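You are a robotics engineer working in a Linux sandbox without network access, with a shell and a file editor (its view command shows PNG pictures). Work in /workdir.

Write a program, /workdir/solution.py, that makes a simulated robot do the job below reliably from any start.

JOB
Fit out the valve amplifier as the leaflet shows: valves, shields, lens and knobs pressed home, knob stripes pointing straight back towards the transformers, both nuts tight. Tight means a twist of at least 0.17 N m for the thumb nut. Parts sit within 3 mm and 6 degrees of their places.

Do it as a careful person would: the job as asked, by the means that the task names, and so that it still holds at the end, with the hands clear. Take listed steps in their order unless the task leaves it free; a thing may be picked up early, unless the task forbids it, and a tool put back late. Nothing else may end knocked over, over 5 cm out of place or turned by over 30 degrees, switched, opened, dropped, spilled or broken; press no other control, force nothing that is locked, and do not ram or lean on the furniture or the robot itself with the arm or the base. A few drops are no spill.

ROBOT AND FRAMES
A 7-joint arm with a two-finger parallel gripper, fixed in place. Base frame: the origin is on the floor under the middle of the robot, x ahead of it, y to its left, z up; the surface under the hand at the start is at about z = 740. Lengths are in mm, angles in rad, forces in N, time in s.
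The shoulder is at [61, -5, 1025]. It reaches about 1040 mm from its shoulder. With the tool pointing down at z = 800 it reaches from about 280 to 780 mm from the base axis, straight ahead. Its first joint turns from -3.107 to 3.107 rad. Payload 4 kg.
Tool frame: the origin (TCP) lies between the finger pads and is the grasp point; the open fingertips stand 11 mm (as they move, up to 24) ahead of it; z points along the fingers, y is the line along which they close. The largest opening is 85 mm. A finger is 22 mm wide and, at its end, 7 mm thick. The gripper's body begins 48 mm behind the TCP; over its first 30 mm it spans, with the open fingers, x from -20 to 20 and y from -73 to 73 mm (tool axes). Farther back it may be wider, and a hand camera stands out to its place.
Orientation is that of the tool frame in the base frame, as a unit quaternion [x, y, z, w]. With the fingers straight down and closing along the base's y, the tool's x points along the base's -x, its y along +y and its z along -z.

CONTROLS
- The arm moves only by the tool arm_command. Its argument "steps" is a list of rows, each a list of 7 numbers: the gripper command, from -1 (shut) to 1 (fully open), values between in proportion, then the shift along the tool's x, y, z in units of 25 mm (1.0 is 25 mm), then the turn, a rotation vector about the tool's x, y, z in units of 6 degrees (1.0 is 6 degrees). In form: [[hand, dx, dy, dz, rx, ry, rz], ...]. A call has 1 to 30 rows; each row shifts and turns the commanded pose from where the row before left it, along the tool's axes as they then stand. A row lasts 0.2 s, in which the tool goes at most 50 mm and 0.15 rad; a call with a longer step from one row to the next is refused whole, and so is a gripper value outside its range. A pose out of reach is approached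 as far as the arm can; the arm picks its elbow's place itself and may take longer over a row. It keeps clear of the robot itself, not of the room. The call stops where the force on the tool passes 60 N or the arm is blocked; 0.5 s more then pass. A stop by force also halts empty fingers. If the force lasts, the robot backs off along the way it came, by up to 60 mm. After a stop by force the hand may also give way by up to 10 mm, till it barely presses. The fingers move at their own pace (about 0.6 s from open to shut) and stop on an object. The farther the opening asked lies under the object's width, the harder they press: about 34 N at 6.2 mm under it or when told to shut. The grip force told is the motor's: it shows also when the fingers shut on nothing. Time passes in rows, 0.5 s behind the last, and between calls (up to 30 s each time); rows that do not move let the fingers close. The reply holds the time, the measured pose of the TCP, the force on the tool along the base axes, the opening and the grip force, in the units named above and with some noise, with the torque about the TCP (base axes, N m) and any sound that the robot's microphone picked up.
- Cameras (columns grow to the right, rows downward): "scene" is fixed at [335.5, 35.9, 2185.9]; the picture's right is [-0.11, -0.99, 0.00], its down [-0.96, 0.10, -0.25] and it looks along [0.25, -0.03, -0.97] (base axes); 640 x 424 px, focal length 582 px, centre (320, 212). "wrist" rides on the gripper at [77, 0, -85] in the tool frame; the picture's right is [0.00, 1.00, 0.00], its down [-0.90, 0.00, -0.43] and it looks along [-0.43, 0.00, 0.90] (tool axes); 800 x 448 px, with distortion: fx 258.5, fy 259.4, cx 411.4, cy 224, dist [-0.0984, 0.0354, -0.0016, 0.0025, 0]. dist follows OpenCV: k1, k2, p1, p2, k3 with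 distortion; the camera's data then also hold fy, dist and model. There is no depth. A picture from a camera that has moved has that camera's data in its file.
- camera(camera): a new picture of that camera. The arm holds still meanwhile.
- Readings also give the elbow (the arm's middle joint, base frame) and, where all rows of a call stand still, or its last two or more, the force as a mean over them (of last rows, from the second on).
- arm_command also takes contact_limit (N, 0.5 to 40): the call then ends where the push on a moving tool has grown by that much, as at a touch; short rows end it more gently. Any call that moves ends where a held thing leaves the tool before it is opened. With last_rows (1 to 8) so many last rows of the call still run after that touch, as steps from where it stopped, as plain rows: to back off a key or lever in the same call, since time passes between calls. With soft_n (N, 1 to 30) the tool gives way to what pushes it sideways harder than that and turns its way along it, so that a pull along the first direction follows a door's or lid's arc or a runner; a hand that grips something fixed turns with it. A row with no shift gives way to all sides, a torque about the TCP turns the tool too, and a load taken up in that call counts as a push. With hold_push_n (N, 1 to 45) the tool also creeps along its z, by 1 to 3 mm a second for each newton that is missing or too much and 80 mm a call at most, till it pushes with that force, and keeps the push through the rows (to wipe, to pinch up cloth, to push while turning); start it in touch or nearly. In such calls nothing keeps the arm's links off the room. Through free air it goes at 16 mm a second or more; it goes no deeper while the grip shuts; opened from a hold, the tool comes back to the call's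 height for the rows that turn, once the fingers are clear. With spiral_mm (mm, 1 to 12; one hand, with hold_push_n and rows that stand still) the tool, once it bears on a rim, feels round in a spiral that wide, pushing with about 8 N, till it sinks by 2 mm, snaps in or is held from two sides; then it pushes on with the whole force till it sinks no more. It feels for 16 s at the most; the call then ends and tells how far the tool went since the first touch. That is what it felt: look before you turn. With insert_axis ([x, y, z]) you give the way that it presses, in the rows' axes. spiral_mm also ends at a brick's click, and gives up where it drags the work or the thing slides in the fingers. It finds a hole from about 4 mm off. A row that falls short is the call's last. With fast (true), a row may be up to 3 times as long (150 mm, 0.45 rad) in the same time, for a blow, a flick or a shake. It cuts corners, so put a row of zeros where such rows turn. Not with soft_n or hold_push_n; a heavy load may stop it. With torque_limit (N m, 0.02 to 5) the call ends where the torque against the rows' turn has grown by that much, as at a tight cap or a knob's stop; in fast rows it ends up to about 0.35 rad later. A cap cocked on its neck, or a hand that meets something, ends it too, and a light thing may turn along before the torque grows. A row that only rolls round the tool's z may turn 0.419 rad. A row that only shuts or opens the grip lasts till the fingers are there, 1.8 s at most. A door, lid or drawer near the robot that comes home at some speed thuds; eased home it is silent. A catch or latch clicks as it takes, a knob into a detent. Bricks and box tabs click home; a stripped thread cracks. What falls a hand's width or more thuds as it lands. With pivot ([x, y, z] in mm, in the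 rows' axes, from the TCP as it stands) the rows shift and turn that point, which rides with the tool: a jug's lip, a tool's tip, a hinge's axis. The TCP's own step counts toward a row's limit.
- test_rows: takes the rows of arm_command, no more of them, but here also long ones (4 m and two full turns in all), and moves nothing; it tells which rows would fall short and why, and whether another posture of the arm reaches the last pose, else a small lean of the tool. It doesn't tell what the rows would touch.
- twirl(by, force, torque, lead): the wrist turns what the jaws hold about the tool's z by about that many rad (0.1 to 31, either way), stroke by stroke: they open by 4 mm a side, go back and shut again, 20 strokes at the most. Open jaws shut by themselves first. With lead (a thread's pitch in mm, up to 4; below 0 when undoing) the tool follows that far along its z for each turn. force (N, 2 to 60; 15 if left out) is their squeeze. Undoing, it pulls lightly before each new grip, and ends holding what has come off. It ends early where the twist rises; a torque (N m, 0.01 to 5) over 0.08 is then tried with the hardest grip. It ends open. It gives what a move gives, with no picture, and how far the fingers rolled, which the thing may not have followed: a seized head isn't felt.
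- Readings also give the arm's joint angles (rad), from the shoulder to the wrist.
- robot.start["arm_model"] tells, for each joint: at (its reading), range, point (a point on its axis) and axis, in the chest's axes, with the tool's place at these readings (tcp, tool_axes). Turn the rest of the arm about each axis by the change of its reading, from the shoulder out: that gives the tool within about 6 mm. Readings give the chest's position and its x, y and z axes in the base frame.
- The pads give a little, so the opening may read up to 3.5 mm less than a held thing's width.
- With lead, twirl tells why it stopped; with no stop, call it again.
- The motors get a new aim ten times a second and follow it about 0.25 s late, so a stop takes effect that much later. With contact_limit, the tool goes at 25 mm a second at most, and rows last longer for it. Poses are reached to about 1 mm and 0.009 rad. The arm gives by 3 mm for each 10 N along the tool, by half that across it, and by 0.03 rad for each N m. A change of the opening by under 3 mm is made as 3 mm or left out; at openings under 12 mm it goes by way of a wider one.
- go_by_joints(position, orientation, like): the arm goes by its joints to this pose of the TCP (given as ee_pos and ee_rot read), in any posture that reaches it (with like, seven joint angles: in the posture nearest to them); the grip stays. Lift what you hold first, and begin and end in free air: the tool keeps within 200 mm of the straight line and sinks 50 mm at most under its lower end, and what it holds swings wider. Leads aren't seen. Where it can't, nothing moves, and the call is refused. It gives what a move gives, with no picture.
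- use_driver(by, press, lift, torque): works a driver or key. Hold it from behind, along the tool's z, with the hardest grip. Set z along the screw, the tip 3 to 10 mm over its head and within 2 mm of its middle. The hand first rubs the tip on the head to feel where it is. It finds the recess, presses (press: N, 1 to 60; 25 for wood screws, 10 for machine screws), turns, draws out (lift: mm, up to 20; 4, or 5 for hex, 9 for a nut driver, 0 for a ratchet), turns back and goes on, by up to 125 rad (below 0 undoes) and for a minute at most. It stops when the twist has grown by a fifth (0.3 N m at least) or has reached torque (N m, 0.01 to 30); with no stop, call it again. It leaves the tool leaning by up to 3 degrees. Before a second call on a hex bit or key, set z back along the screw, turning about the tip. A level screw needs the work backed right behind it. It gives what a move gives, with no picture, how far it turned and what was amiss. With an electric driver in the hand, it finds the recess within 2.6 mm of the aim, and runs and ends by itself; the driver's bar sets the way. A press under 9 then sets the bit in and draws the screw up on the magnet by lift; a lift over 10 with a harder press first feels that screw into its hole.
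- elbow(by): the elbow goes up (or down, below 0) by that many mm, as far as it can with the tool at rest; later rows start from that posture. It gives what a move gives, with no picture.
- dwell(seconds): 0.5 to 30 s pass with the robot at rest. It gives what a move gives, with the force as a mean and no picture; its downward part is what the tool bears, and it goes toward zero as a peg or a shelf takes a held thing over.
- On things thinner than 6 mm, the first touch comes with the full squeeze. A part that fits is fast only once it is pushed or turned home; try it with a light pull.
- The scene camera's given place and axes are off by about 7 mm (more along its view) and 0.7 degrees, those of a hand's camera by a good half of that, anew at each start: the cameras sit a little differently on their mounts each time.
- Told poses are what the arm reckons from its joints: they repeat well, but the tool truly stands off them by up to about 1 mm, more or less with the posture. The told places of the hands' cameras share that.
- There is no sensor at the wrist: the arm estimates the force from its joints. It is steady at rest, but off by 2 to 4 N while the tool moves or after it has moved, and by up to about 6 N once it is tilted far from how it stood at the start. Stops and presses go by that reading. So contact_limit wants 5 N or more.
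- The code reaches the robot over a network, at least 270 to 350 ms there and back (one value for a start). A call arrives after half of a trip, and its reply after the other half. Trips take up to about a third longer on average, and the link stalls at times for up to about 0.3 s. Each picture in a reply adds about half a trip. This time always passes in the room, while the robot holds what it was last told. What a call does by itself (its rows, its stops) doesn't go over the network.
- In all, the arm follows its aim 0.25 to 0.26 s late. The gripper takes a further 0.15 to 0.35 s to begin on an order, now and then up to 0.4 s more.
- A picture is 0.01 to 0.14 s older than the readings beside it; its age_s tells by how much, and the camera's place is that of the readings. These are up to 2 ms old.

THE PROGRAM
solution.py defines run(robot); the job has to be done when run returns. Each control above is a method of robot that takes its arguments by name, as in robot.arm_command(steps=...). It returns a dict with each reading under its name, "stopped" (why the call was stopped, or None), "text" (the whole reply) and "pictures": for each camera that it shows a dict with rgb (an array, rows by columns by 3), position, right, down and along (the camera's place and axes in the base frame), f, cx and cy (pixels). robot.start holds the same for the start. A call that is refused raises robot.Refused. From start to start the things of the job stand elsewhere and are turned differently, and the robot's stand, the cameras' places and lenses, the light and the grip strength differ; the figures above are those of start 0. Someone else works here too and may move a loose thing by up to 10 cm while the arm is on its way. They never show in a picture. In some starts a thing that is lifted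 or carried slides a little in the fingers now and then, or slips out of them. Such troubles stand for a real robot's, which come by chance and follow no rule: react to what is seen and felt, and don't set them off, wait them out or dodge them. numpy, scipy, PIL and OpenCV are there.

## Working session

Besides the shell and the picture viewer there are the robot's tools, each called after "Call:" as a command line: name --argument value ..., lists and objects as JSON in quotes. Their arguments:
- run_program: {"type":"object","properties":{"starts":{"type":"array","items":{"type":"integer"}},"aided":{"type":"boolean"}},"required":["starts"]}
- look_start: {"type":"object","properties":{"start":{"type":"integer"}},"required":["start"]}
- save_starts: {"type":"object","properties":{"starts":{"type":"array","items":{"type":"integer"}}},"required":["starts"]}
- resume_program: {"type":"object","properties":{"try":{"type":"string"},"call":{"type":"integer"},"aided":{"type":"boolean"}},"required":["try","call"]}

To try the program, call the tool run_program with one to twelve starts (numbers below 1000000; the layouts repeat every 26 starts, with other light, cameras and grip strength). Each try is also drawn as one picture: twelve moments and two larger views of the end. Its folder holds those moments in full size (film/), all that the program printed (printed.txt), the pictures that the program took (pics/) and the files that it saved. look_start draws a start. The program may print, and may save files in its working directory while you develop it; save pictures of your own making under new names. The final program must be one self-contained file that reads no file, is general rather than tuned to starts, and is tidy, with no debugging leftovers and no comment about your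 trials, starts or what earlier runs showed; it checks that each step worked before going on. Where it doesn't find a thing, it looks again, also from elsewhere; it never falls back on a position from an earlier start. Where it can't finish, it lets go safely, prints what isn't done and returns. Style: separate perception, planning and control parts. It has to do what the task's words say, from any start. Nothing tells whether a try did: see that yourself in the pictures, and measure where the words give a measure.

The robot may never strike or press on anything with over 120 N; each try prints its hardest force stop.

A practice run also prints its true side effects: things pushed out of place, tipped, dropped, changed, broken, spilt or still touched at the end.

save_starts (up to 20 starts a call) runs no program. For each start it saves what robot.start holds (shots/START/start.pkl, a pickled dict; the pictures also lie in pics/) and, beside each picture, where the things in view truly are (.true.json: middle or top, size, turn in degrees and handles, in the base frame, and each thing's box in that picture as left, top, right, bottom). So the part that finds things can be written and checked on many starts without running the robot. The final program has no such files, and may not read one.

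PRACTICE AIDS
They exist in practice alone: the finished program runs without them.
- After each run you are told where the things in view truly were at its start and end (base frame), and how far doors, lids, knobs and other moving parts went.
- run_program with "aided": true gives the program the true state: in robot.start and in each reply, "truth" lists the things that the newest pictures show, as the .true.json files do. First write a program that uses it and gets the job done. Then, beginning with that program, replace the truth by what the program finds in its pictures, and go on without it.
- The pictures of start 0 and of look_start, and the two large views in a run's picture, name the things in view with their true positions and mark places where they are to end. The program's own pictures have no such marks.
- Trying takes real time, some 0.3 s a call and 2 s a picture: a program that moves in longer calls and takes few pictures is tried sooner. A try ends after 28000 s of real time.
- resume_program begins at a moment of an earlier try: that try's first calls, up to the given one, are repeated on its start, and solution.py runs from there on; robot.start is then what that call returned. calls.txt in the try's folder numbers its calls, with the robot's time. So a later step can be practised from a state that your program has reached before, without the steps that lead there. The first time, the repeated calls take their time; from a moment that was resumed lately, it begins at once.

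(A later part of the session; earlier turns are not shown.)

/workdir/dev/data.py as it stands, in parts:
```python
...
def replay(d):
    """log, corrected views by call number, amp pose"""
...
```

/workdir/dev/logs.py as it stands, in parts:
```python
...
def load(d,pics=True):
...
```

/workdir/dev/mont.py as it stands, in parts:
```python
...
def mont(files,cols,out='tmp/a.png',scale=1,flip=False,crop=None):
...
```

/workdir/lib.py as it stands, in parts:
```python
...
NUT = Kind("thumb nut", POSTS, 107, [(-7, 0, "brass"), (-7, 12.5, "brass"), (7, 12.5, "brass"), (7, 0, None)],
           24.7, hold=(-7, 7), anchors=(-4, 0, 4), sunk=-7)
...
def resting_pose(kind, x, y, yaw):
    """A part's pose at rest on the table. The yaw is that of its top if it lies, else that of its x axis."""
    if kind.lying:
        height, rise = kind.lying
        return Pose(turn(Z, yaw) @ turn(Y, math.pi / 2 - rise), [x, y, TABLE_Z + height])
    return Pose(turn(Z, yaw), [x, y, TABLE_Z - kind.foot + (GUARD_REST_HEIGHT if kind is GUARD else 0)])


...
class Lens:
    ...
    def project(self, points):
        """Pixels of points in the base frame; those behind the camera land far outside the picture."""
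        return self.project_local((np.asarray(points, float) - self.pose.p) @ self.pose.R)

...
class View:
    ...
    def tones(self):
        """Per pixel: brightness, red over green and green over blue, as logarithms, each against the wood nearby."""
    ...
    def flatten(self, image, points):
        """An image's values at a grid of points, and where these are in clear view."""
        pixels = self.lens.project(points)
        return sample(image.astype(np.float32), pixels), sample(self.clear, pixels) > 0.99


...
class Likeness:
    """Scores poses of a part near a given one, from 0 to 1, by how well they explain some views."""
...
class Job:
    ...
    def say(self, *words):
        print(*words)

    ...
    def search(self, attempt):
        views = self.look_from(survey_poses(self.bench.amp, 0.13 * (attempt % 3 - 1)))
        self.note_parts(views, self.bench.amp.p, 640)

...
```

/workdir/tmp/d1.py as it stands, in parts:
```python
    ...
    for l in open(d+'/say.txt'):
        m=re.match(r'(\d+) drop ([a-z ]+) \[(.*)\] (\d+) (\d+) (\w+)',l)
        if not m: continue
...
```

```bash
cd /workdir && cat dev/wrap.py dev/data.py dev/build.sh dev/brief.sh tmp/dry.sh tmp/p1.py tmp/t1.py; nproc; free -g
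```

```text
# ---- development wrapper: logs every call so that a try can be replayed ----
import pickle as _pickle, time as _time


class _Logged:
    def __init__(self, robot):
        self._robot, self.Refused, self.start = robot, robot.Refused, robot.start
        self._file = open("log.pkl", "wb")
        self._n = 0
        self._save("start", {}, robot.start)

    def _save(self, name, args, reply):
        if isinstance(reply, dict) and reply.get("pictures"):
            reply = dict(reply, pictures={c: dict(p, rgb=None) for c, p in reply["pictures"].items()})
        _pickle.dump((self._n, name, args, reply), self._file)
        self._file.flush()

    def __getattr__(self, name):
        def call(**args):
            self._n += 1
            try:
                reply = getattr(self._robot, name)(**args)
            except self.Refused as refusal:
                self._save(name, args, str(refusal))
                raise
            self._save(name, args, reply)
            if isinstance(reply, dict) and reply.get("time_s", 0) > globals().get("DEV_LIMIT", 3600):
                raise SystemExit("dev time limit")
            return reply
        return call


_plain_run = run


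def run(robot):
    try:
        _plain_run(_Logged(robot))
    except SystemExit as e:
        print(e)
    import resource
    open("say.txt", "a").write("peak MB %d\n" % (resource.getrusage(resource.RUSAGE_SELF).ru_maxrss / 1024))


import builtins as _b, traceback as _tb
_LOG = [None]


def _say(self, *words):
    with open("say.txt", "a") as f:
        _b.print(getattr(self.arm.robot, "_n", 0), *words, file=f)


if "Job" in globals():
    Job.say = _say
    Arm.say = lambda self, *w: _say(type("J", (), {"arm": self})(), *w)
import sys,pickle,os; sys.path.insert(0,'/workdir')
from dev.logs import *; from dev.mont import *; from lib import *
import lib
np.set_printoptions(suppress=True,precision=2,linewidth=200)
NAMES={'output valve':OUTPUT,'rectifier valve':RECTIFIER,'small valve':SMALL,'valve shield':SHIELD,'valve guard':GUARD,'thumb nut':NUT,'amplifier knob':KNOB,'lamp lens':LENS}
KINDS={k.name:k for k in LEAFLET_ORDER}
def folder(s): return f'/workdir/runs/{"014" if s<12 else "016" if s<19 else "017"}_start{s}'
def scene(s):
    P,T,st=shots(folder(s)); f=f'/workdir/tmp/cal{s}.pkl'
    if not os.path.exists(f):
        V=[View(p_,g,np.zeros(6)) for p_,g in P]; amp,corr=calibrate(V,find_amplifier(V[0])[1]); pickle.dump((amp.R,amp.p,corr),open(f,'wb'))
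    R,p,corr=pickle.load(open(f,'rb'))
    V=[View(p_,g,corr) for p_,g in P]; parts=[]
    for t in T:
        if t['name'] in NAMES:
            k=NAMES[t['name']]; y=t['yaw']+{OUTPUT:-90,RECTIFIER:-90,SMALL:-90,KNOB:90}.get(k,0)
            parts.append((k,resting_pose(k,*t['centre'][:2],math.radians(y)),t))
    return V,Pose(R,p),parts,T,st
def save_bench(s,b,st):
    P=lambda p:None if p is None else (p.R,p.p)
    pickle.dump((P(b.amp),P(b.leaflet),P(b.rack),b.strangers.heights.astype(np.int16),[(c.kind.name,P(c.pose),c.score) for c in b.loose],{k:v for k,v in st.items() if k!='pictures'}),open(f'/workdir/tmp/bench{s}.pkl','wb'))
def load_bench(s):
    a,l,r,h,parts,st=pickle.load(open(f'/workdir/tmp/bench{s}.pkl','rb'))
    b=Bench(Pose(*a),Pose(*l),r and Pose(*r)); b.strangers=HeightMap(b.amp.p,h.astype(np.float32)); b.loose=[Part(KINDS[n],Pose(*p),sc) for n,p,sc in parts]
    b.guard_rest=[c.pose for c in b.loose if c.kind is GUARD][0]
    return b,st
def draw(b,room=None):
    room=room or b.room(); im=cv2.applyColorMap(((room.heights-740)*1.6).clip(0,255).astype(np.uint8),cv2.COLORMAP_TURBO)
    for c in b.loose:
        if c.kind.lying: r,k=room.cells(c.pose([0,0,c.kind.top])); cv2.circle(im,(int(k),int(r)),5,(255,255,255),-1)
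    return np.ascontiguousarray(im.transpose(1,0,2)[::-1,::-1][420:1220,130:1470])
def replay(d):
    """log, corrected views by call number, amp pose"""
    L=load(d); gap=85; P={}
    for n,name,a,r in L:
        if isinstance(r,dict):
            gap=r.get('finger_gap',gap)
            if n and r.get('pictures'): P[n]=(r['pictures']['wrist'],gap,r.get('truth'))
    f=f'{d}/cal.pkl'
    if not os.path.exists(f):
        V=[View(p,g,np.zeros(6)) for p,g,_ in list(P.values())[:17]]; amp,corr=calibrate(V,find_amplifier(V[0])[1]); pickle.dump((amp.R,amp.p,corr),open(f,'wb'))
    R,p,corr=pickle.load(open(f,'rb'))
    class VV(dict):
        def __missing__(s,n): s[n]=View(P[n][0],P[n][1],corr); s[n].truth=P[n][2]; return s[n]
    V=VV(); V.calls=list(P)
    return L,V,Pose(R,p)
#!/bin/bash
# build.sh OUT [extra files]
cd /workdir; out=$1; shift; cat src/a*.py src/b*.py src/c*.py src/d*.py $(ls src/e*.py 2>/dev/null) "$@" > $out
#!/bin/bash
# brief.sh RUNDIR [from-regex] [width]
cut -c1-120 $1/say.txt | sed "s/\['.*//" | awk -v pat="${2:-.}" '$0~pat{on=1} on' | sed -E 's/\[ +/[/g; s/ +\]/]/g' | awk '/touch /{n++; z=$NF; sub(/\]/,"",z); if(n<8) t=t" "z; next} {if(n){print "t"n":"t; n=0;t=""} print}' | grep -v -e " push " | sed -E 's/gap (\S+) off.*/gap \1/; s/^[0-9]+ +(seen|gap|press|twirl|laid)/\1/; s/press \[\S+ +\S+ +(\S+)\] (.).*/p\1\2/; s/ moved//' | tr -s ' ' | tr '\n' ';' | sed -E 's/;([0-9]+ [a-z]+ [a-z]* ?(\(|fetch|shove|search))/\n\1/g' | cut -c1-${3:-260}; echo
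cd /workdir; dev/build.sh lib.py && export OMP_NUM_THREADS=1 OPENBLAS_NUM_THREADS=1 && (timeout 570 python tmp/p1.py 0 1 2 3 4 5 6 7 8 9 10 11 12 > tmp/o1.txt 2>&1 & timeout 570 python tmp/p1.py 13 14 15 16 18 19 20 21 22 23 24 25 > tmp/o2.txt 2>&1; wait; cat tmp/o1.txt tmp/o2.txt)
import sys,time; sys.path.insert(0,'.')
from dev.data import *
def dry(s,verbose=False):
    b,st=load_bench(s); kin=Kinematics(st); pl=Planner(kin); q=np.array(st['joint angles']); out=[]; t0=time.time(); nr=0
    for kind in LEAFLET_ORDER:
        o=[]
        for place in sorted(kind.places,key=lambda p:-np.linalg.norm(b.amp([*p,0])-kin.shoulder)):
            tag=''; moved=set()
            for attempt in range(8):
                cands=sorted([p for p in b.loose if p.kind is kind],key=lambda p:np.linalg.norm(p.pose.p-kin.shoulder))
                part=cands[0]; done=False
                pr=pl.fitting(b,part,place,q)
                if pr and (pr.cost<8 or part in moved): done=True
                else:
                    pf=None if part in moved else pl.fetching(b,part,q)
                    if pf and pf.grip.cost<10: pr=pf; moved.add(part)
                    else:
                        sh=None if part in moved else pl.shoving(b,part,q)
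                        if sh:
                            d=sh.outcome.p-part.pose.p; tag+=f"{'T' if sh.on_top else 'S'}{np.linalg.norm(d):.0f}>"
                            if verbose: print('shove',kind.name,part.pose.p.round(),d.round(),sh.on_top,sh.start.tool.axis.round(2),round(sh.start.cost,1),round(math.degrees(angle_between(d,spine_of(part)))))
                            part.pose=sh.outcome; continue
                        if pf: pr=pf; moved.add(part)
                        elif pr: done=True
                if not pr: tag+='NONE'+str(cands[0].pose.p.round()[:2]); b.loose.remove(cands[0]); b.fitted[kind,place]=Part(kind,b.seat(kind,place)); break
                g,r,load=pr.grip,pr.release,pr.load; room=b.room(without=[part])
                q1=kin.posture(g.way[-1],g.posture,5.)[0]; q2=kin.posture(r.way[-1],r.posture,5.)[0]
                R1=pl.route(q,q1,room,85,None); R2=pl.route(q1,q2,room,kind.width,load)
                if verbose:
                    t=part.pose.inverse()@g.tool
                    print(kind.name,place,done,part.pose.p.round(),'slant',round(math.degrees(angle_between(t.axis,-Z))),'roll',round(math.degrees(math.asin(g.tool.R[2,1]))),'load',load.pose.p.round(1),'open',g.opening-kind.width,r.opening-kind.width,'rel z',r.tool.axis.round(2),'camz',g.tool.R[2,0].round(2),round(g.cost,1),round(r.cost,1))
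                    if R1 is None: print('  !',q.round(1),q1.round(1))
                    if R2 is None: print('  !!',q1.round(1),q2.round(1))
                q=q2
                tag+=('' if done else 'f' if abs((g.tool@load.pose).axis@part.pose.axis)>.999 else 'w%d_'%round(math.degrees(angle_between((g.tool@load.pose).axis,part.pose.axis))))+(f'{pr.cost:.0f}' if pr.cost>6.5 else '.')+''.join('!' if R is None else '' for R in (R1,R2))
                part.pose=r.tool@load.pose
                if done: b.loose.remove(part); b.fitted[kind,place]=part; break
                tag+='>'
            o.append(tag)
        out.append(kind.name[:2]+' '+' '.join(o))
    print(s,f'{time.time()-t0:.0f}s',' | '.join(out),flush=True)
if __name__=='__main__':
    for s in sys.argv[1:]: dry(int(s.strip('v')),'v' in s)
import sys; sys.path.insert(0,'.')
from dev.data import *
d,a,b=sys.argv[1],int(sys.argv[2]),int(sys.argv[3]); what=sys.argv[4] if len(sys.argv)>4 else None
L=load(d); tool=None
for n,name,args,r in L:
    if isinstance(r,dict) and 'ee_rot' in r: tool=Pose(Rotation.from_quat(r['ee_rot']).as_matrix(),r['ee_pos'])
    if not a<=n<=b: continue
    if isinstance(r,str): print(n,name,'REF',r[:150]); continue
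    if 'ee_rot' in r:
        print(n,name[:8],round(r['time_s']),len(args.get('steps',[])),np.round(r['ee_pos']).astype(int),'z',tool.axis.round(2),'y',tool.R[:,1].round(2),'gap',r['finger_gap'],'F',np.round(r['wrist_force']).astype(int),(r['stopped'] or '')[:70],*[l for l in r['text'].splitlines() if 'heard' in l])
    elif what and r.get('truth'):
        ts=[t for t in r['truth'] if what in t['name']]
        if ts:
            t=min(ts,key=lambda t:np.linalg.norm(tool.p-t['centre'])); print(n,'pic',t['centre'],'tilt',t.get('tilt'),'yaw',t['yaw'],'in tool',tool.inverse()(t['centre']).round(1))
2
               total        used        free      shared  buff/cache   available
Mem:               3           0           3           0           0           3
Swap:              0           0           0
```

```bash
cd /workdir && bash tmp/dry.sh
```

```text
0 19s ou . f.>. | re 7 | sm . 7 w12_7>. | va . f.>. w36_.>. | va . | th . . | kn . . . . | la .
1 14s ou . f.>. | re . | sm f.>. f.>. w45_7>. | va . 7 . | va . | th . . | kn . . . . | la .
2 12s ou . f7>. | re f.>7 | sm . 8 . | va f.>. 7 f.>. | va . | th . . | kn . . . . | la .
3 15s ou . f.>. | re 7 | sm f.>. 7 f.>. | va . f.>7 f.>. | va . | th . . | kn . . . . | la .
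4 14s ou . . | re f.>. | sm . 7 f7>. | va 7 . w36_.>. | va . | th . . | kn . . . . | la .
5 11s ou . f.>. | re . | sm . 7 . | va f.>. f.>. f.>. | va . | th . . | kn . 7 . . | la .
6 12s ou . f.>. | re f.>7 | sm f.>. . . | va 8 . f.>. | va . | th . . | kn . . . . | la .
7 9s ou . . | re 7 | sm . 8 f.>. | va . . 7 | va . | th . . | kn . . . . | la .
8 14s ou . . | re f.>7 | sm . f.>. f.>. | va . f.>. . | va . | th . . | kn . . . . | la .
9 17s ou f.>. f.>. | re 7 | sm . f.>. f.>. | va . f.>. f8>. | va . | th . . | kn . . . . | la .
10 11s ou 7 . | re . | sm . f.>. f.>. | va . . f.>. | va . | th . . | kn . . . f.>. | la .
11 12s ou 7 7 | re . | sm f.>. . f.>. | va . f.>. . | va . | th . . | kn . . f.>. . | la .
12 16s ou . . | re f.>7 | sm f.>. . f.>. | va . 7 w36_.>. | va . | th . . | kn . . . . | la .
13 11s ou 7 . | re f.>. | sm f.>. . . | va . f.>. . | va . | th . . | kn . . . . | la .
14 11s ou . f.>. | re 7 | sm . . 7 | va . . . | va . | th . . | kn . . . . | la .
15 12s ou . . | re f.>7 | sm . f.>. f.>. | va . f.>. f.>. | va . | th . . | kn . . . . | la .
16 21s ou . 7 | re . | sm f.>. . w36_.>. | va f.>. . . | va f8>. | th . . | kn . 7 . f.>. | la .
18 15s ou . 7 | re 8 | sm f.>7 8 . | va . f.>. w45_7>. | va . | th . . | kn . . . . | la .
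19 17s ou . f.>. | re f.>. | sm f.>. f.>. w24_.>. | va . 7 . | va . | th . . | kn . . . . | la .
20 11s ou f.>. 7 | re . | sm 7 . f.>. | va . f.>. . | va . | th . . | kn . . . . | la .
21 15s ou 8 f.>. | re f.>7 | sm f.>. f.>. . | va . . T40>f.>. | va . | th . . | kn . . . . | la .
22 15s ou . w45_7>. | re 7 | sm 7 f.>. f.>. | va . . . | va . | th . . | kn . . . . | la .
23 20s ou T15>f.>. f.>. | re 7 | sm f.>. . f.>. | va . w36_.>. f.>. | va . | th . . | kn . . . . | la .
24 19s ou 8 . | re . | sm S125>. T5>S110>f.>7 w12_8>. | va 7 f.>7 . | va . | th . . | kn . . . . | la .
25 15s ou . 7 | re . | sm . f.>. T40>7 | va f.>. . f.>. | va . | th . . | kn . . . . | la .
```

View /workdir/start0/pics/000_scene.png

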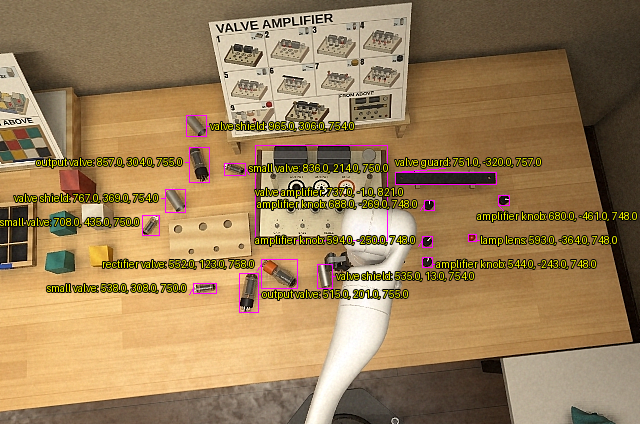

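```bash
cd /workdir && dev/brief.sh runs/030_start1 . 330; echo ------; dev/brief.sh runs/030_start0 . 420
```

```text
35 output valve (0, 12) fit [523. 365.] 4.9;seen 0.83 1.1 0;gap 0.6;t1: 10.4;p0.T
71 output valve fetch [772. 176.] 2.4;seen 0.82 1.4 1;gap 0.3;laid [0.8 -0.5 -1.5]
92 output valve (-62, 12) fit [445. -289.] 4.7;seen 0.81 2.7 1;gap -0.2;t1: 9.9;p0.5T
126 rectifier valve (62, 12) fit [522. 129.] 5.9;seen 0.81 0.3 0;gap 0.4;t1: 8.2;p-0.T
162 small valve fetch [554. 12.] 2.3;seen 0.81 0.8 0;gap 0.0;laid [0.3 0. -0.9]
183 small valve (45, -42) fit [495. 101.] 4.5;seen 0.82 1.2 0;gap -0.5;t1: 9.4;p1.1T
216 small valve fetch [581. -78.] 4.1;seen 0.77 1.5 0;gap -0.5;laid [-0.3 -0.4 -0.7]
237 small valve (-15, -42) fit [495. -99.] 4.8;seen 0.85 5.6 1;gap 0.0;t1: 10.3;p1.6T
272 small valve fetch [853. 192.] 6.2;seen 0.76 2.3 3;gap 0.0;laid [-0.3 -0.3 -0.8]
301 small valve (-75, -42) fit [440. -296.] 4.8;seen 0.84 1.6 0;gap 0.0;t1: 9.6;p1.5T
334 valve shield (45, -42) fit [493. 245.] 3.7;seen 0.82 0.4 1;gap -0.1;t1: 11.8;p11.6F;363 spiral [-0.5 -0.8 -7.] False;t1: 43.6;367 spiral [-2.2 -1.1 0.4] False;t1: 2.6;p-11.2T
385 valve shield (-15, -42) fit [617. 390.] 7.3;seen 0.82 1.4 1;gap -0.4;399 refused [0.4 1. -0.1 0.5 -0.3 1.8 2.1] [0.1 0.7 0. 1.4 -1.4 1.3 0.9];401 lost 0.0 [454. 300. 1000.]
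409 valve shield (-15, -42) fit [804. 348.] 5.2;seen 0.85 0.5 3;gap -0.1;421 lost 0.0 [777. 349. 1000.]
430 valve shield (-15, -42) fit [807. 347.] 4.9;seen 0.85 0.3 1;gap -0.4;442 lost 0.0 [790. 351. 998.]
451 valve shield (-15, -42) fit [725. 509.] 5.1;seen 0.60 10.1 6;460 touched [-0.2 -0.5 20.1]
470 valve shield fetch [765. 316.] 2.2;seen 0.51 6.6 0;478 touched [3.7 0.5 41.]
488 valve shield fetch [753. 314.] 3.4;seen 0.61 6.3 1;496 touched [3.3 1.1 34.2]
506 valve shield shove [752. 314.] [21. -88. 0.] False;seen 0.53 7.4 3;515 shoved [-1. 1.2 0.3]
525 valve shield (-15, -42) fit [770. 228.] 5.1;seen 0.60 3.4 3;533 touched [5.5 4.1 38.9]
543 valve shield (-15, -42) fit [778. 240.] 5.4;seen 0.67 2.9 179;547 plan lost;peak MB 297;

------
35 output valve (-62, 12) fit [514. 200.] 5.6;seen 0.84 0.5 1;gap 0.2;t1: 7.7;p-0.6T
70 output valve fetch [855. 305.] 2.6;seen 0.86 2.2 3;gap -0.3;laid [0.2 0.2 -2.2]
92 output valve (0, 12) fit [447. 210.] 5.1;seen 0.84 0.8 1;gap 0.2;t1: 5.5;p-0.3T
126 rectifier valve (62, 12) fit [552. 122.] 7.1;seen 0.78 0.8 2;gap 0.0;t1: 10.6;p11.F;t24: 11.1 10.8 11. 11. 10.6 11.3 10.8;p10.1F;t4: 9.9 9.6 9.3 8.7;p-28.4F;t1: -8.3;p-36.1F;t1: -8.7;p-34.5F;t1: -7.5;p-35.8F;laid [0.1 -0.9 14.]
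333 rectifier valve (62, 12) fit [437. 192.] 6.4;seen 0.77 1.1 1;gap 0.2;t1: 8.8;p0.T
366 small valve (-75, -42) fit [536. 308.] 4.7;seen 0.79 1.5 1;gap -0.2;t1: 7.4;p-0.3T
400 small valve (-15, -42) fit [707. 434.] 7.3;seen 0.76 1.4 1;gap -0.5;t1: 5.9;p-1.T
432 small valve fetch [835. 214.] 7.0;seen 0.79 1.8 1;gap -0.5;laid [-0. 0.3 -1.5]
461 small valve (45, -42) fit [461. 352.] 5.5;seen 0.79 1.4 0;gap -0.2;t1: 8.;p0.6T
494 valve shield (-75, -42) fit [535. 13.] 5.8;seen 0.59 2.6 1;gap -0.9;t1: 0.4;p-0.7T
526 valve shield fetch [766. 370.] 2.4;seen 0.74 2.6 3;gap -0.4;laid [-0.2 -0.4 -1.1]
548 valve shield (-15, -42) fit [487. 220.] 4.6;seen 0.77 3.5 1;gap -0.9;t1: 0.6;p-0.6T
582 valve shield fetch [963. 306.] 6.4;seen 0.69 2.0 4;gap -0.4;laid [0.1 -0.1 -0.8]
612 valve shield (45, -42) fit [508. 93.] 4.8;seen 0.83 0.5 1;gap -0.9;t1: 0.6;p-0.9T
644 valve guard (0, 12) fit [750. -320.] 2.5;seen 0.87 0.9 0;gap 0.4;t1: 0.2;p0.1F
673 thumb nut (-112, 12) fit [529. -40.] 3.6;seen 0.45 0.3 0;gap 0.0;t1: 8.5;p5.9F;twirl [0.8 -0. -1.7] 0 ;twirl [-0. -0.2 -0.3] 0 ;twirl [1. -0.3 -1.1] 0 ;twirl [1.8 -0.2 0.4] 0 ;twirl [1.3 -0.5 0.5] 0 ;twirl [1. -0.1 -1.] 0 ;twirl [0.1 -0.1 -0.] 1 ;twirl [0.4 -0.1 -0.] 2 
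724 thumb nut (112, 12) fit [522. -307.] 3.3;seen 0.44 0.7 0
738 thumb nut (112, 12) fit [522. -307.] 3.3;seen 0.88 0.1 0;gap -0.3;t1: 8.2;p6.7F;twirl [0.3 -0.2 -0.6] 0 ;twirl [0.5 -0.2 -0.1] 0 ;twirl [-0.1 -1.4 -0.9] 0 ;twirl [0.7 0. -1.1] 0 ;twirl [-0. -0.5 -0.7] 0 ;twirl [0.2 -0.5 -0.4] 0 ;twirl [0.3 -0.4 -0.8] 1 ;twirl [0.8 -0.2 0.4] 2 
786 knob (-108, -85) fit [543. -243.] 2.6;seen 0.56 0.8 0;gap 0.5;804 stripe -2.5;t1: 10.9;p10.9F;811 spiral [1.1 -1.4 1.2] False;812 stripe 0.0;p-0.4T;818 stripe 0.0
822 knob (-46, -85) fit [594. -250.] 2.7;seen 0.59 1.0 0;gap 0.5;841 stripe 0.0;t1: 8.9;p10.6F;847 spiral [-0.2 -0.1 0.6] False;848 stripe None;p-1.T;855 stripe None
859 knob (16, -85) fit [687. -269.] 2.7;seen 0.56 1.2 0;gap 0.5;878 stripe 0.0;t1: 11.2;p3.3F;886 stripe 0.0;p0.2T;893 stripe None
897 knob (78, -85) fit [680. -460.] 2.9;seen 0.67 1.2 0;gap 0.5;916 stripe 0.0;t1: 1.4;920 stripe 0.0;p0.1T;926 stripe 0.0
930 lamp lens (124, -85) fit [593. -363.] 3.7;seen 0.77 0.5 0;gap 0.4;t1: 0.4;p-0.7T;peak MB 299;
```

```bash
cd /workdir && cat tmp/t2.py tmp/t3.py dev/logs.py dev/mont.py dev/drops.py; ls runs/030_start1 runs/031_start12 | head -40; cat runs/030_start1/calls.txt | tail -5
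```

```text
import sys; sys.path.insert(0,'.')
from dev.data import *
for d in sys.argv[1:]:
    L=load(d); tool=None; opening=1; seq=[]; out=[]
    def flush():
        if len(seq)>1:
            p=np.array([s[2] for s in seq]); mv=np.linalg.norm(np.diff(p,axis=0),axis=1)
            out.append(f'{seq[0][0]}{seq[0][1][:3]}{seq[0][1].split()[-1][:2]}:'+','.join(str(int(round(m))) for m in mv[:3]))
        seq.clear()
    gap=85
    for n,name,args,r in L:
        if not isinstance(r,dict): continue
        if 'ee_rot' in r:
            tool=Pose(Rotation.from_quat(r['ee_rot']).as_matrix(),r['ee_pos']); gap=r['finger_gap']
            if 'steps' in args: opening=args['steps'][-1][0]
            if name=='twirl': opening=1
            if 'left the tool' in (r['stopped'] or ''): flush(); out.append(f'LOST{n}')
            if opening>-1: flush()
        elif opening==-1 and gap>5 and r.get('truth'):
            t=min([t for t in r['truth'] if t['name'] in NAMES],key=lambda t:np.linalg.norm(tool([0,0,15])-t['centre']))
            q=tool.inverse()(t['centre'])
            if np.linalg.norm(q)<110: seq.append((n,t['name'],q))
    print(d,' '.join(out))
import sys; sys.path.insert(0,'.')
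from dev.data import *
import re
for d in sys.argv[1:]:
    L=load(d); R={n:(name,a,r) for n,name,a,r in L}; tool={}; cur=None
    for n,name,a,r in L:
        if isinstance(r,dict) and 'ee_rot' in r: cur=Pose(Rotation.from_quat(r['ee_rot']).as_matrix(),r['ee_pos'])
        tool[n]=cur
    lines=open(d+'/say.txt').read().splitlines()
    amp=[t for n,_,_,r in L if isinstance(r,dict) and r.get('truth') for t in r['truth'] if 'valve amplifier' in t['name']][0]
    for i,l in enumerate(lines):
        m=re.match(r'(\d+) ([a-z ]+) \((-?\d+), (-?\d+)\) fit',l)
        if not m or m[2] not in ('output valve','rectifier valve','small valve','valve shield'): continue
        rest=list(itertools.takewhile(lambda x:x.split(' ',1)[1].startswith(' '),lines[i+1:-1]))
        t=[x for x in rest if ' touch [' in x]
        if not t: continue
        n=int(t[0].split()[0]); pics=[c for c in range(int(m[1]),n) if R[c][0]=='camera']
        after=[c for c in range(n,n+400) if c in R and R[c][0]=='camera'][0]
        f=lambda c,p:min([t for t in R[c][2]['truth'] if t['name']==m[2]] or [dict(centre=[0,0,0],tilt=0)],key=lambda t:np.linalg.norm(p-t['centre']))
        h=f(pics[-1],tool[pics[-1]]([0,0,15])); e=f(after,np.array(h['centre'])-[0,0,30])
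        tl=tool[pics[-1]]; tt=tool[n]
        miss=np.array(h['centre'])-e['centre']+(tt.p-tl.p); y=unit(tl.R[:,1]*[1,1,0]); x=np.cross(y,Z); x*=np.sign(x@tl.axis)
        print(d[-2:],m[2][:7],m[1],'slant',round(math.degrees(angle_between(tl.axis,-Z))),'miss ahead %.1f side %.1f'%(miss@x,miss@y),'tilt',h['tilt'],'-> z',e['centre'][2],'tilt',e['tilt'],'tries',len(t),'spirals',sum('spiral' in x for x in rest))
import pickle, cv2, numpy as np, glob, json
def load(d,pics=True):
    out=[]; f=open(f'{d}/log.pkl','rb')
    while True:
        try: out.append(pickle.load(f))
        except (EOFError,pickle.UnpicklingError): break
    if pics:
        files={c:sorted(glob.glob(f'{d}/pics/*_{c}.png'),key=lambda f:int(f.split('/')[-1].split('_')[0])) for c in('wrist','scene')}
        for n,name,args,r in out:
            if isinstance(r,dict) and r.get('pictures'):
                for c,p in r['pictures'].items():
                    p['file']=files[c].pop(0); p['rgb']=cv2.imread(p['file'])[:,:,::-1].copy()
    return out
def shots(d):
    """wrist pictures with the gap at the time, and the merged truth"""
    L=load(d); out=[]; T=[]; gap=85
    for n,name,a,r in L:
        if not isinstance(r,dict): continue
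        gap=r.get('finger_gap',gap)
        if r.get('pictures') and n: out.append((r['pictures']['wrist'],gap))
        for t in r.get('truth') or []:
            if not any(u['name']==t['name'] and np.abs(np.subtract(u['centre'],t['centre'])).max()<3 for u in T): T.append(t)
    return out,T,L[0][3]
import sys, cv2, numpy as np
def mont(files,cols,out='tmp/a.png',scale=1,flip=False,crop=None):
    ims=[]
    for f in files:
        im=cv2.imread(f) if isinstance(f,str) else f
        if flip: im=im[::-1,::-1]
        if crop: im=im[crop[1]:crop[3],crop[0]:crop[2]]
        im=cv2.resize(np.ascontiguousarray(im),None,fx=scale,fy=scale,interpolation=cv2.INTER_CUBIC if scale>1 else cv2.INTER_AREA)
        if isinstance(f,str): cv2.putText(im,f.split('/')[-1][:-4],(3,14),0,.5,(0,255,255),1)
        ims.append(im)
    h=max(i.shape[0] for i in ims); w=max(i.shape[1] for i in ims)
    ims=[cv2.copyMakeBorder(i,0,h-i.shape[0],0,w-i.shape[1],0) for i in ims]
    while len(ims)%cols: ims.append(ims[0]*0)
    cv2.imwrite(out,np.vstack([np.hstack(ims[i:i+cols]) for i in range(0,len(ims),cols)]))


import random as _random
def _run(self):
    self.find_bench(); arm, bench = self.arm, self.bench
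    _random.seed(int(bench.amp.p[0]*100))
    for kind in [KNOB,NUT,LENS,SHIELD,GUARD,SMALL,KNOB,LENS,NUT,OUTPUT,RECTIFIER,SHIELD,GUARD,LENS]:
        for part in [p for p in bench.loose if p.kind is kind]:
            if part not in bench.loose: continue
            plan = self.planner.fitting(bench, part, kind.places[0], arm.joints) or self.planner.fetching(bench, part, arm.joints)
            if not plan or plan.grip.cost > 8 or not self.look_closely(part, plan.grip): continue
            plan = self.planner.fitting(bench, part, kind.places[0], arm.joints, plan.grip.tool) or plan
            if self.enter(plan.grip):
                arm.set_opening(0)
                rows = [r for a, b in itertools.pairwise([arm.pose, *plan.grip.way]) for r in arm.rows(a, b, 25.0)]
                k = _random.randint(1, len(rows) - 1)
                arm.opening = kind.width + 5
                for r in rows[k:]: r[0] = arm.row()[0]
                ok = arm.holds(kind)
                arm.run_rows(rows)
                self.say("drop", kind.name, part.pose.p.round(), k, len(rows), ok)
            self.back_out(plan.grip) if arm.pose.p[2] < 990 else None
            self.look_round(part.pose.p)
Job.run = _run
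DEV_LIMIT = 1700
runs/030_start1:
calls.txt
film
film.png
log.pkl
pics
printed.txt
say.txt
solution.py

runs/031_start12:
calls.txt
film
film.png
log.pkl
pics
printed.txt
say.txt
solution.py
544 1119.9 s camera
545 1122.7 s arm_command
546 1123.0 s camera
547 1124.4 s arm_command
548 1126.9 s arm_command
```

```bash
cd /workdir && cat > tmp/m1.py <<'EOF'
import sys; sys.path.insert(0,'.')
from dev.logs import *
import numpy as np
for d in sys.argv[1:]:
    L=load(d,False); known=[]; out=[]; path=[]
    for n,name,a,r in L:
        if not isinstance(r,dict): continue
        if 'ee_pos' in r: path.append((n,*r['ee_pos']))
        for t in r.get('truth') or []:
            c=np.array(t['centre'],float)
            if not any(k[0]==t['name'] and np.linalg.norm(k[1]-c)<4 for k in known):
                P=np.array(path); near=np.linalg.norm(P[:,1:]-c,axis=1).min()
                if any(k[0]==t['name'] for k in known) and n>36 and near>120 and c[2]<800: out.append((n,t['name'],c.astype(int).tolist(),int(near)))
                if 'amplifier' ==t['name'].split()[-1] and n>1 and any(k[0]==t['name'] for k in known): out.append(('AMP',n,c))
                known.append((t['name'],c))
    print(d,out)
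EOF
python tmp/m1.py runs/030_* runs/028_*
```

```text
runs/030_start0 []
runs/030_start1 [(400, 'valve shield', [406, 580, 787], 234), (401, 'valve shield', [406, 569, 754], 227), (442, 'valve shield', [1069, 243, 763], 238), (443, 'valve shield', [1051, 208, 754], 215)]
runs/030_start10 []
runs/030_start2 []
runs/030_start23 []
runs/030_start5 []
runs/030_start7 []
runs/030_start8 []
runs/028_start0 []
runs/028_start1 []
runs/028_start10 []
runs/028_start13 []
runs/028_start17 []
runs/028_start2 []
runs/028_start23 []
runs/028_start5 []
runs/028_start7 []
runs/028_start8 []
```

```bash
cd /workdir && for f in runs/0{2,3}*/say.txt; do awk -v f=$f '/ seen /{ if ($3<0.5 || $5>8) print f, prev, "|", $0} /fit|fetch|shove/{prev=$0}' $f; done | cut -c1-170
```

```text
runs/020_start14/say.txt 176 rectifier valve (62, 12) fit [ 405. -289.] 5.5 | 181   seen 0.52 moved 16.3 8
runs/028_start8/say.txt 62 thumb nut (112, 12) fit [ 569. -169.] 4.9 | 67   seen 0.47 moved 0.3 0
runs/030_start0/say.txt 673 thumb nut (-112, 12) fit [529. -40.] 3.6 | 678   seen 0.45 moved 0.3 0
runs/030_start0/say.txt 724 thumb nut (112, 12) fit [ 522. -307.] 3.3 | 729   seen 0.44 moved 0.7 0
runs/030_start1/say.txt 451 valve shield (-15, -42) fit [725. 509.] 5.1 | 456   seen 0.60 moved 10.1 6
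runs/030_start23/say.txt 593 valve shield (-75, -42) fit [495. 216.] 4.7 | 599   seen 0.83 moved 10.9 1
runs/030_start7/say.txt 353 valve shield (45, -42) fit [335. 450.] 4.5 | 359   seen 0.74 moved 8.4 2
runs/030_start8/say.txt 461 thumb nut (112, 12) fit [ 569. -169.] 3.9 | 466   seen 0.47 moved 0.1 0
runs/031_start11/say.txt  | 150   seen 0.63 moved 9.1 4
runs/031_start12/say.txt  | 147   seen 0.46 moved 4.0 2
runs/031_start12/say.txt  | 262   seen 0.49 moved 1.0 0
runs/031_start12/say.txt  | 369   seen 0.16 moved 8.5 0
runs/031_start12/say.txt  | 405   seen 0.86 moved 10.5 0
runs/031_start14/say.txt  | 74   seen 0.35 moved 0.5 0
runs/031_start14/say.txt  | 269   seen 0.31 moved 0.9 0
runs/031_start14/say.txt  | 333   seen 0.49 moved 7.8 3
runs/031_start6/say.txt  | 309   seen 0.37 moved 21.1 29
runs/031_start9/say.txt  | 396   seen 0.87 moved 11.1 0
```

```bash
cd /workdir && python tmp/t1.py runs/030_start1 392 445 shield | cut -c1-200
```

```text
392 arm_comm 760 3 [627 379 801] z [-0.27  0.29 -0.92] y [0.5  0.86 0.13] gap 42.4 F [-1 -4  0] 
393 arm_comm 763 8 [628 382 771] z [-0.27  0.28 -0.92] y [0.5  0.86 0.12] gap 42.4 F [-1 -2  1] 
394 arm_comm 765 1 [629 382 772] z [-0.27  0.28 -0.92] y [0.5  0.86 0.12] gap 28.1 F [-1 -2  2] 
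395 pic [619.0, 390.0, 754.0] tilt 90 yaw -97.0 in tool [ 4.7  0.1 21.3]
396 arm_comm 767 3 [628 379 800] z [-0.27  0.28 -0.92] y [0.5  0.86 0.12] gap 28.1 F [ 0 -2  0] 
397 arm_comm 770 10 [ 582  359 1000] z [-0.27  0.29 -0.92] y [0.5  0.86 0.12] gap 28.1 F [ 0 -2  0] 
398 pic [572.0, 367.0, 983.0] tilt 91 yaw -74.0 in tool [ 5.2  0.1 21. ]
399 go_by_joints REF it found no way there; nothing moved
400 arm_comm 774 22 [ 562  386 1021] z [-0.35  0.56 -0.75] y [ 0.86  0.51 -0.02] gap 0.0 F [ 0 -3 -2] stopped in row 7: the held thing left the tool; the commanded pose is  heard: thud
401 go_by_jo 776 0 [ 454  300 1000] z [-0.24  0.3  -0.92] y [ 0.78  0.63 -0.  ] gap 0.0 F [ 0 -1 -1] 
402 arm_comm 778 1 [ 454  300 1000] z [-0.25  0.3  -0.92] y [ 0.78  0.63 -0.  ] gap 85.3 F [ 0 -1 -1] 
403 go_by_jo 786 0 [426 282 970] z [ 0.36  0.23 -0.9 ] y [ 0.55 -0.83  0.  ] gap 85.3 F [ 0 -1  0] 
404 pic [406.0, 569.0, 754.0] tilt 90 yaw 41.0 in tool [  37.2 -250.9  255.4]
405 go_by_jo 792 0 [418 214 969] z [ 0.4   0.5  -0.77] y [ 0.53 -0.81 -0.25] gap 85.3 F [ 0  1 -1] 
406 pic [406.0, 569.0, 754.0] tilt 90 yaw 41.0 in tool [ -26.6 -238.2  339.3]
407 go_by_jo 798 0 [303 217 905] z [ 0.15  0.17 -0.97] y [ 0.58 -0.81 -0.05] gap 85.3 F [1 0 0] 
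408 go_by_jo 803 0 [361 302 970] z [ 0.62  0.17 -0.77] y [ 0.53 -0.81  0.25] gap 85.3 F [0 0 0] 
409 pic [406.0, 569.0, 754.0] tilt 90 yaw 41.0 in tool [  50.4 -247.1  237.8]
410 go_by_jo 809 0 [788 353 999] z [ 0.76 -0.42 -0.5 ] y [-0.54 -0.83 -0.12] gap 85.3 F [0 0 0] 
411 pic [804.0, 348.0, 754.0] tilt 90 yaw 145.0 in tool [-202.7   24.6  136.7]
412 arm_comm 813 8 [789 351 832] z [ 0.76 -0.42 -0.49] y [-0.54 -0.83 -0.12] gap 85.3 F [0 1 0] 
413 pic [804.0, 348.0, 754.0] tilt 90 yaw 145.0 in tool [-60.8   4.2  51.3]
414 arm_comm 817 1 [787 352 831] z [ 0.76 -0.42 -0.49] y [-0.54 -0.83 -0.12] gap 42.1 F [1 0 0] 
415 arm_comm 818 4 [788 358 796] z [ 0.68 -0.41 -0.6 ] y [-0.51 -0.86 -0.  ] gap 42.1 F [ 0 -1  0] 
416 arm_comm 820 1 [788 358 795] z [ 0.68 -0.4  -0.61] y [-0.51 -0.86 -0.  ] gap 42.1 F [-1  0  0] 
417 arm_comm 822 8 [786 358 765] z [ 0.68 -0.4  -0.61] y [-0.51 -0.86 -0.  ] gap 42.1 F [1 0 2] 
418 arm_comm 824 1 [787 358 765] z [ 0.68 -0.4  -0.61] y [-0.51 -0.86 -0.  ] gap 28.4 F [1 0 2] 
419 pic [804.0, 348.0, 754.0] tilt 89 yaw 49.0 in tool [ 3.5 -0.  22.8]
420 arm_comm 826 3 [786 359 795] z [ 0.68 -0.4  -0.61] y [-0.51 -0.86 -0.  ] gap 0.0 F [0 1 0] stopped in row 3: the held thing left the tool; the commanded pose is 
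421 arm_comm 829 9 [ 777  349 1000] z [ 0.68 -0.41 -0.61] y [-0.51 -0.86  0.  ] gap 0.0 F [0 1 0] 
422 arm_comm 831 1 [ 777  348 1000] z [ 0.68 -0.41 -0.61] y [-0.51 -0.86 -0.  ] gap 85.3 F [0 0 0] 
423 go_by_jo 835 0 [702 303 965] z [ 0.65  0.28 -0.7 ] y [ 0.4  -0.92 -0.  ] gap 85.3 F [0 0 1] 
424 pic [806.0, 347.0, 754.0] tilt 90 yaw 58.0 in tool [-70.4   1.2 228.5]
425 go_by_jo 840 0 [665 232 906] z [ 0.42  0.28 -0.86] y [ 0.34 -0.93 -0.14] gap 85.3 F [0 0 0] 
426 go_by_jo 845 0 [727 220 973] z [ 0.55  0.52 -0.66] y [ 0.37 -0.85 -0.36] gap 85.3 F [-1  1  0] 
427 pic [806.0, 347.0, 754.0] tilt 90 yaw 58.0 in tool [-80.6   0.8 252.6]
428 go_by_jo 850 0 [638 281 896] z [ 0.38  0.18 -0.91] y [ 0.41 -0.91 -0.01] gap 85.3 F [ 0 -1  1] 
429 go_by_jo 854 0 [659 380 974] z [ 0.76  0.05 -0.65] y [ 0.37 -0.85  0.37] gap 85.3 F [0 1 2] 
430 pic [806.0, 347.0, 754.0] tilt 90 yaw 58.0 in tool [-82.7   1.4 253. ]
431 go_by_jo 859 0 [786 354 999] z [ 0.77 -0.4  -0.5 ] y [-0.52 -0.85 -0.12] gap 85.3 F [0 0 1] 
432 pic [806.0, 347.0, 754.0] tilt 90 yaw 58.0 in tool [-201.3   25.1  139.3]
433 arm_comm 862 8 [787 353 833] z [ 0.77 -0.41 -0.49] y [-0.53 -0.84 -0.12] gap 85.3 F [ 1 -1  1] 
434 pic [806.0, 347.0, 754.0] tilt 90 yaw 58.0 in tool [-58.6   5.   55.8]
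435 arm_comm 865 1 [787 353 832] z [ 0.77 -0.41 -0.5 ] y [-0.53 -0.84 -0.12] gap 42.4 F [1 0 0] 
436 arm_comm 867 4 [791 351 795] z [ 0.77 -0.41 -0.49] y [-0.53 -0.84 -0.12] gap 42.4 F [0 0 2] 
437 arm_comm 868 1 [790 351 796] z [ 0.76 -0.42 -0.5 ] y [-0.54 -0.84 -0.12] gap 42.4 F [0 1 1] 
438 arm_comm 870 8 [792 354 766] z [ 0.76 -0.41 -0.5 ] y [-0.53 -0.84 -0.12] gap 42.4 F [0 0 0] 
439 arm_comm 872 1 [792 354 766] z [ 0.76 -0.41 -0.5 ] y [-0.53 -0.84 -0.12] gap 28.1 F [1 1 0] 
440 pic [806.0, 347.0, 754.0] tilt 90 yaw 58.0 in tool [-2.9  0.2 20.1]
441 arm_comm 874 3 [790 351 796] z [ 0.76 -0.41 -0.5 ] y [-0.53 -0.84 -0.12] gap 28.1 F [ 2 -2 -1] 
442 arm_comm 877 10 [790 351 998] z [ 0.77 -0.41 -0.5 ] y [-0.53 -0.84 -0.12] gap 0.0 F [1 0 0] stopped in row 10: the held thing left the tool; the commanded pose is heard: thud
443 arm_comm 879 1 [790 351 998] z [ 0.77 -0.41 -0.49] y [-0.53 -0.84 -0.12] gap 85.3 F [1 0 0] 
444 go_by_jo 883 0 [704 302 966] z [ 0.65  0.28 -0.71] y [ 0.39 -0.92  0.  ] gap 85.3 F [1 0 0] 
445 pic [1051.0, 208.0, 754.0] tilt 90 yaw -104.0 in tool [ 48.  222.7 349.5]
```

```bash
cd /workdir && sed -i 's/and n>36 and near>120 and c\[2\]<800/and 0<n<=36/' tmp/m1.py && cat > tmp/m2.py <<'EOF'
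import sys; sys.path.insert(0,'.')
from dev.logs import *
import numpy as np
for d in sys.argv[1:]:
    L=load(d,False); T0=L[0][3].get('truth')
    if not T0: continue
    out=[]
    from collections import defaultdict
    pos=defaultdict(list)
    for n,name,a,r in L[:36]:
        if not isinstance(r,dict): continue
        for t in r.get('truth') or []:
            c=np.array(t['centre'],float)
            if not any(np.linalg.norm(k[1]-c)<4 for k in pos[t['name']]): pos[t['name']].append((n,c))
    exp={'output valve':2,'small valve':3,'valve shield':3,'thumb nut':2,'amplifier knob':4}
    print(d,{k:[(n,c[:2].tolist()) for n,c in v] for k,v in pos.items() if len(v)>exp.get(k,1) and ('valve' in k or 'knob' in k or 'nut' in k or 'lens' in k)})
EOF
python tmp/m2.py runs/030_* runs/028_* runs/031_* runs/014* runs/016* runs/017* | cut -c1-250
```

```text
runs/030_start0 {}
runs/030_start1 {}
runs/030_start10 {}
runs/030_start2 {}
runs/030_start23 {}
runs/030_start5 {}
runs/030_start7 {}
runs/030_start8 {}
runs/028_start0 {}
runs/028_start1 {}
runs/028_start10 {}
runs/028_start13 {}
runs/028_start17 {}
runs/028_start2 {}
runs/028_start23 {}
runs/028_start5 {}
runs/028_start7 {}
runs/028_start8 {}
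runs/031_start11 {}
runs/031_start12 {}
runs/031_start14 {}
runs/031_start3 {}
runs/031_start4 {}
runs/031_start6 {}
runs/031_start9 {}
runs/014_start0 {}
runs/014_start1 {}
runs/014_start10 {}
runs/014_start11 {}
runs/014_start2 {}
runs/014_start3 {}
runs/014_start4 {}
runs/014_start5 {}
runs/014_start6 {}
runs/014_start7 {}
runs/014_start8 {}
runs/014_start9 {}
runs/016_start12 {}
runs/016_start13 {}
runs/016_start14 {}
runs/016_start15 {}
runs/016_start16 {}
runs/016_start17 {}
runs/016_start18 {}
runs/017_start19 {}
runs/017_start20 {}
runs/017_start21 {}
runs/017_start22 {}
runs/017_start23 {}
runs/017_start24 {}
runs/017_start25 {}
```

```bash
cd /workdir && for d in runs/028_* runs/030_*; do echo -n "$d "; dev/brief.sh $d . 200 | grep "guard" | cut -d' ' -f4- | tr '\n' ' '; echo; done; cat > tmp/n1.py <<'EOF'
import sys; sys.path.insert(0,'.')
from dev.data import *
ims=[]
for d,ns in (('runs/030_start0',(674,678,725,729)),('runs/030_start8',(462,466))):
    L,V,amp=replay(d)
    for a,b in zip(ns[::2],ns[1::2]):
        calls=[c for c in V.calls if a<=c<=b]
        for c in calls:
            v=V[c]; tool=v.lens.pose.p
            import re
            l=[l for l in open(d+'/say.txt') if l.startswith(str(a-1)+' ')][-1]; xy=[float(x) for x in re.search(r'\[(.*)\]',l)[1].split()]
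            pose=resting_pose(NUT,*xy,0); u,w=v.lens.project(pose.p).astype(int)
            print(d,c,Likeness(NUT,pose,[v])([pose]))
            x0,y0=np.clip(u-50,0,700),np.clip(w-50,0,348)
            ims.append(v.rgb[y0:y0+100,x0:x0+100,::-1])
            ims.append(cv2.cvtColor(np.split(v.colours,10)[9][y0:y0+100,x0:x0+100],cv2.COLOR_GRAY2BGR))
mont(ims,6,scale=2)
EOF
python tmp/n1.py
```

```text
runs/028_start0 
runs/028_start1 (0, 12) fit [814. -391.] 4.1;seen 0.86 0.6 0;gap 0.5;t1: 0.4;p0.6F 
runs/028_start10 (0, 12) fit [824. -479.] 4.3;seen 0.87 3.0 0;gap 0.4;t1: 0.4;p0.5F 
runs/028_start13 
runs/028_start17 (0, 12) fit [718. -422.] 2.4;seen 0.74 2.2 0;gap 0.0;t1: -0.9;p-0.8F 
runs/028_start2 (0, 12) fit [680. -426.] 2.6;seen 0.87 1.8 0;gap 0.4;t1: -0.1;p-0.1F 
runs/028_start23 (0, 12) fit [778. -267.] 3.3;seen 0.88 2.0 0;gap 0.4;t1: -0.5;p-1.1F 
runs/028_start5 (0, 12) fit [690. -614.] 2.9;seen 0.73 2.3 0;gap 0.0;t1: -1.1;p-1.2F 
runs/028_start7 (0, 12) fit [672. -320.] 2.0;seen 0.79 1.9 0;gap -0.4;t1: 15.7;p15.3F;t1: -0.6;p-0.6F 
runs/028_start8 (0, 12) fit [835. -443.] 3.3;seen 0.86 1.5 0;gap 0.4;t1: -0.8;p-0.8F 
runs/030_start0 (0, 12) fit [750. -320.] 2.5;seen 0.87 0.9 0;gap 0.4;t1: 0.2;p0.1F 
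runs/030_start1 
runs/030_start10 (0, 12) fit [824. -479.] 4.5;seen 0.86 2.7 0;gap 0.4;t1: 2.8;p2.9F 
runs/030_start2 (0, 12) fit [680. -427.] 2.9;seen 0.87 1.3 0;gap 0.4;t1: 7.8;p7.3F;t2: 7. 3.;p0.4F 
runs/030_start23 (0, 12) fit [778. -267.] 3.2;seen 0.87 1.9 0;gap 0.4;t1: 0.3;p0.3F 
runs/030_start5 (0, 12) fit [690. -614.] 3.0;seen 0.74 2.1 0;gap 0.0;t1: 3.5;p3.5F 
runs/030_start7 (0, 12) fit [672. -320.] 2.2;seen 0.81 0.9 0;gap 0.0;t1: -0.5;p-0.5F 
runs/030_start8 (0, 12) fit [835. -443.] 3.5;seen 0.86 1.7 0;gap 0.4;t1: 0.8;p1.1F 
runs/030_start0 676 [0.07]
runs/030_start0 678 [0.83]
runs/030_start0 727 [0.21]
runs/030_start0 729 [0.68]
runs/030_start8 464 [0.11]
runs/030_start8 466 [0.83]cut: runs/028_start0/say.txt: No such file or directory
```

View /workdir/tmp/a.png

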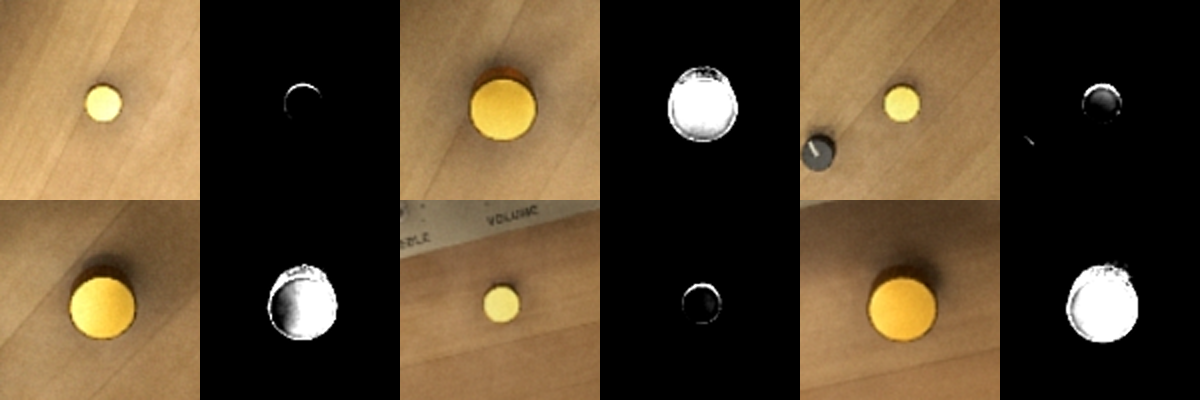

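```bash
cd /workdir && cat > tmp/n2.py <<'EOF'
import sys; sys.path.insert(0,'.')
from dev.data import *
import re
for s in (0,2,5,7,8,10,23):
    d=f'runs/030_start{s}'; L,V,amp=replay(d); out=[]
    for l in open(d+'/say.txt'):
        m=re.match(r'(\d+) thumb nut .* fit \[(.*)\]',l)
        if m:
            n=int(m[1]); pose=resting_pose(NUT,*map(float,m[2].split()),0)
            for c in [c for c in V.calls if n<c][:2]:
                v=V[c]; t=v.flatten(v.tones(),pose(np.array([[[0,0,7],[4,0,7],[-4,0,7],[0,4,7],[0,-4,7]]])))[0][0].mean(axis=0)
                out.append(f'{t.round(2)}{Likeness(NUT,pose,[v])([pose])[0]:.2f}')
    print(s,*out)
EOF
python tmp/n2.py
```

```text
0 [ 0.39 -0.22 -0.04]0.07 [ 0.23 -0.02  0.6 ]0.83 [ 0.49 -0.18  0.19]0.21 [ 0.44 -0.09  0.49]0.68 [ 0.23 -0.02  0.61]0.82 [ 0.28 -0.01  0.67]0.93
2 [-0.33  0.05  0.67]0.87 [-0.58  0.06  0.79]0.92 [-0.15  0.03  0.65]0.88 [-0.76  0.06  0.81]0.91
5 [-0.29  0.04  0.71]0.87 [-0.75  0.04  0.82]0.87 [-0.13  0.02  0.69]0.87 [-0.33  0.03  0.69]0.92 [-0.11  0.03  0.69]0.86 [-0.34  0.03  0.72]0.92 [-0.25  0.04  0.74]0.90 [0.09 0.02 0.68]0.86
7 [-0.13  0.03  0.69]0.90 [-0.47  0.05  0.74]0.93 [0.17 0.01 0.71]0.81 [ 0.4  -0.    0.68]0.84
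8 [ 0.57 -0.21  0.14]0.11 [ 0.4  -0.01  0.65]0.83 [-0.3   0.05  0.71]0.86 [-0.58  0.04  0.77]0.81
10 [0.2  0.01 0.69]0.83 [ 0.44 -0.01  0.67]0.86 [-0.17  0.04  0.7 ]0.80 [-0.17  0.04  0.72]0.73
23 [-0.07  0.02  0.68]0.86 [0.06 0.01 0.67]0.91 [ 0.39 -0.05  0.55]0.80 [ 0.36 -0.02  0.66]0.87
```

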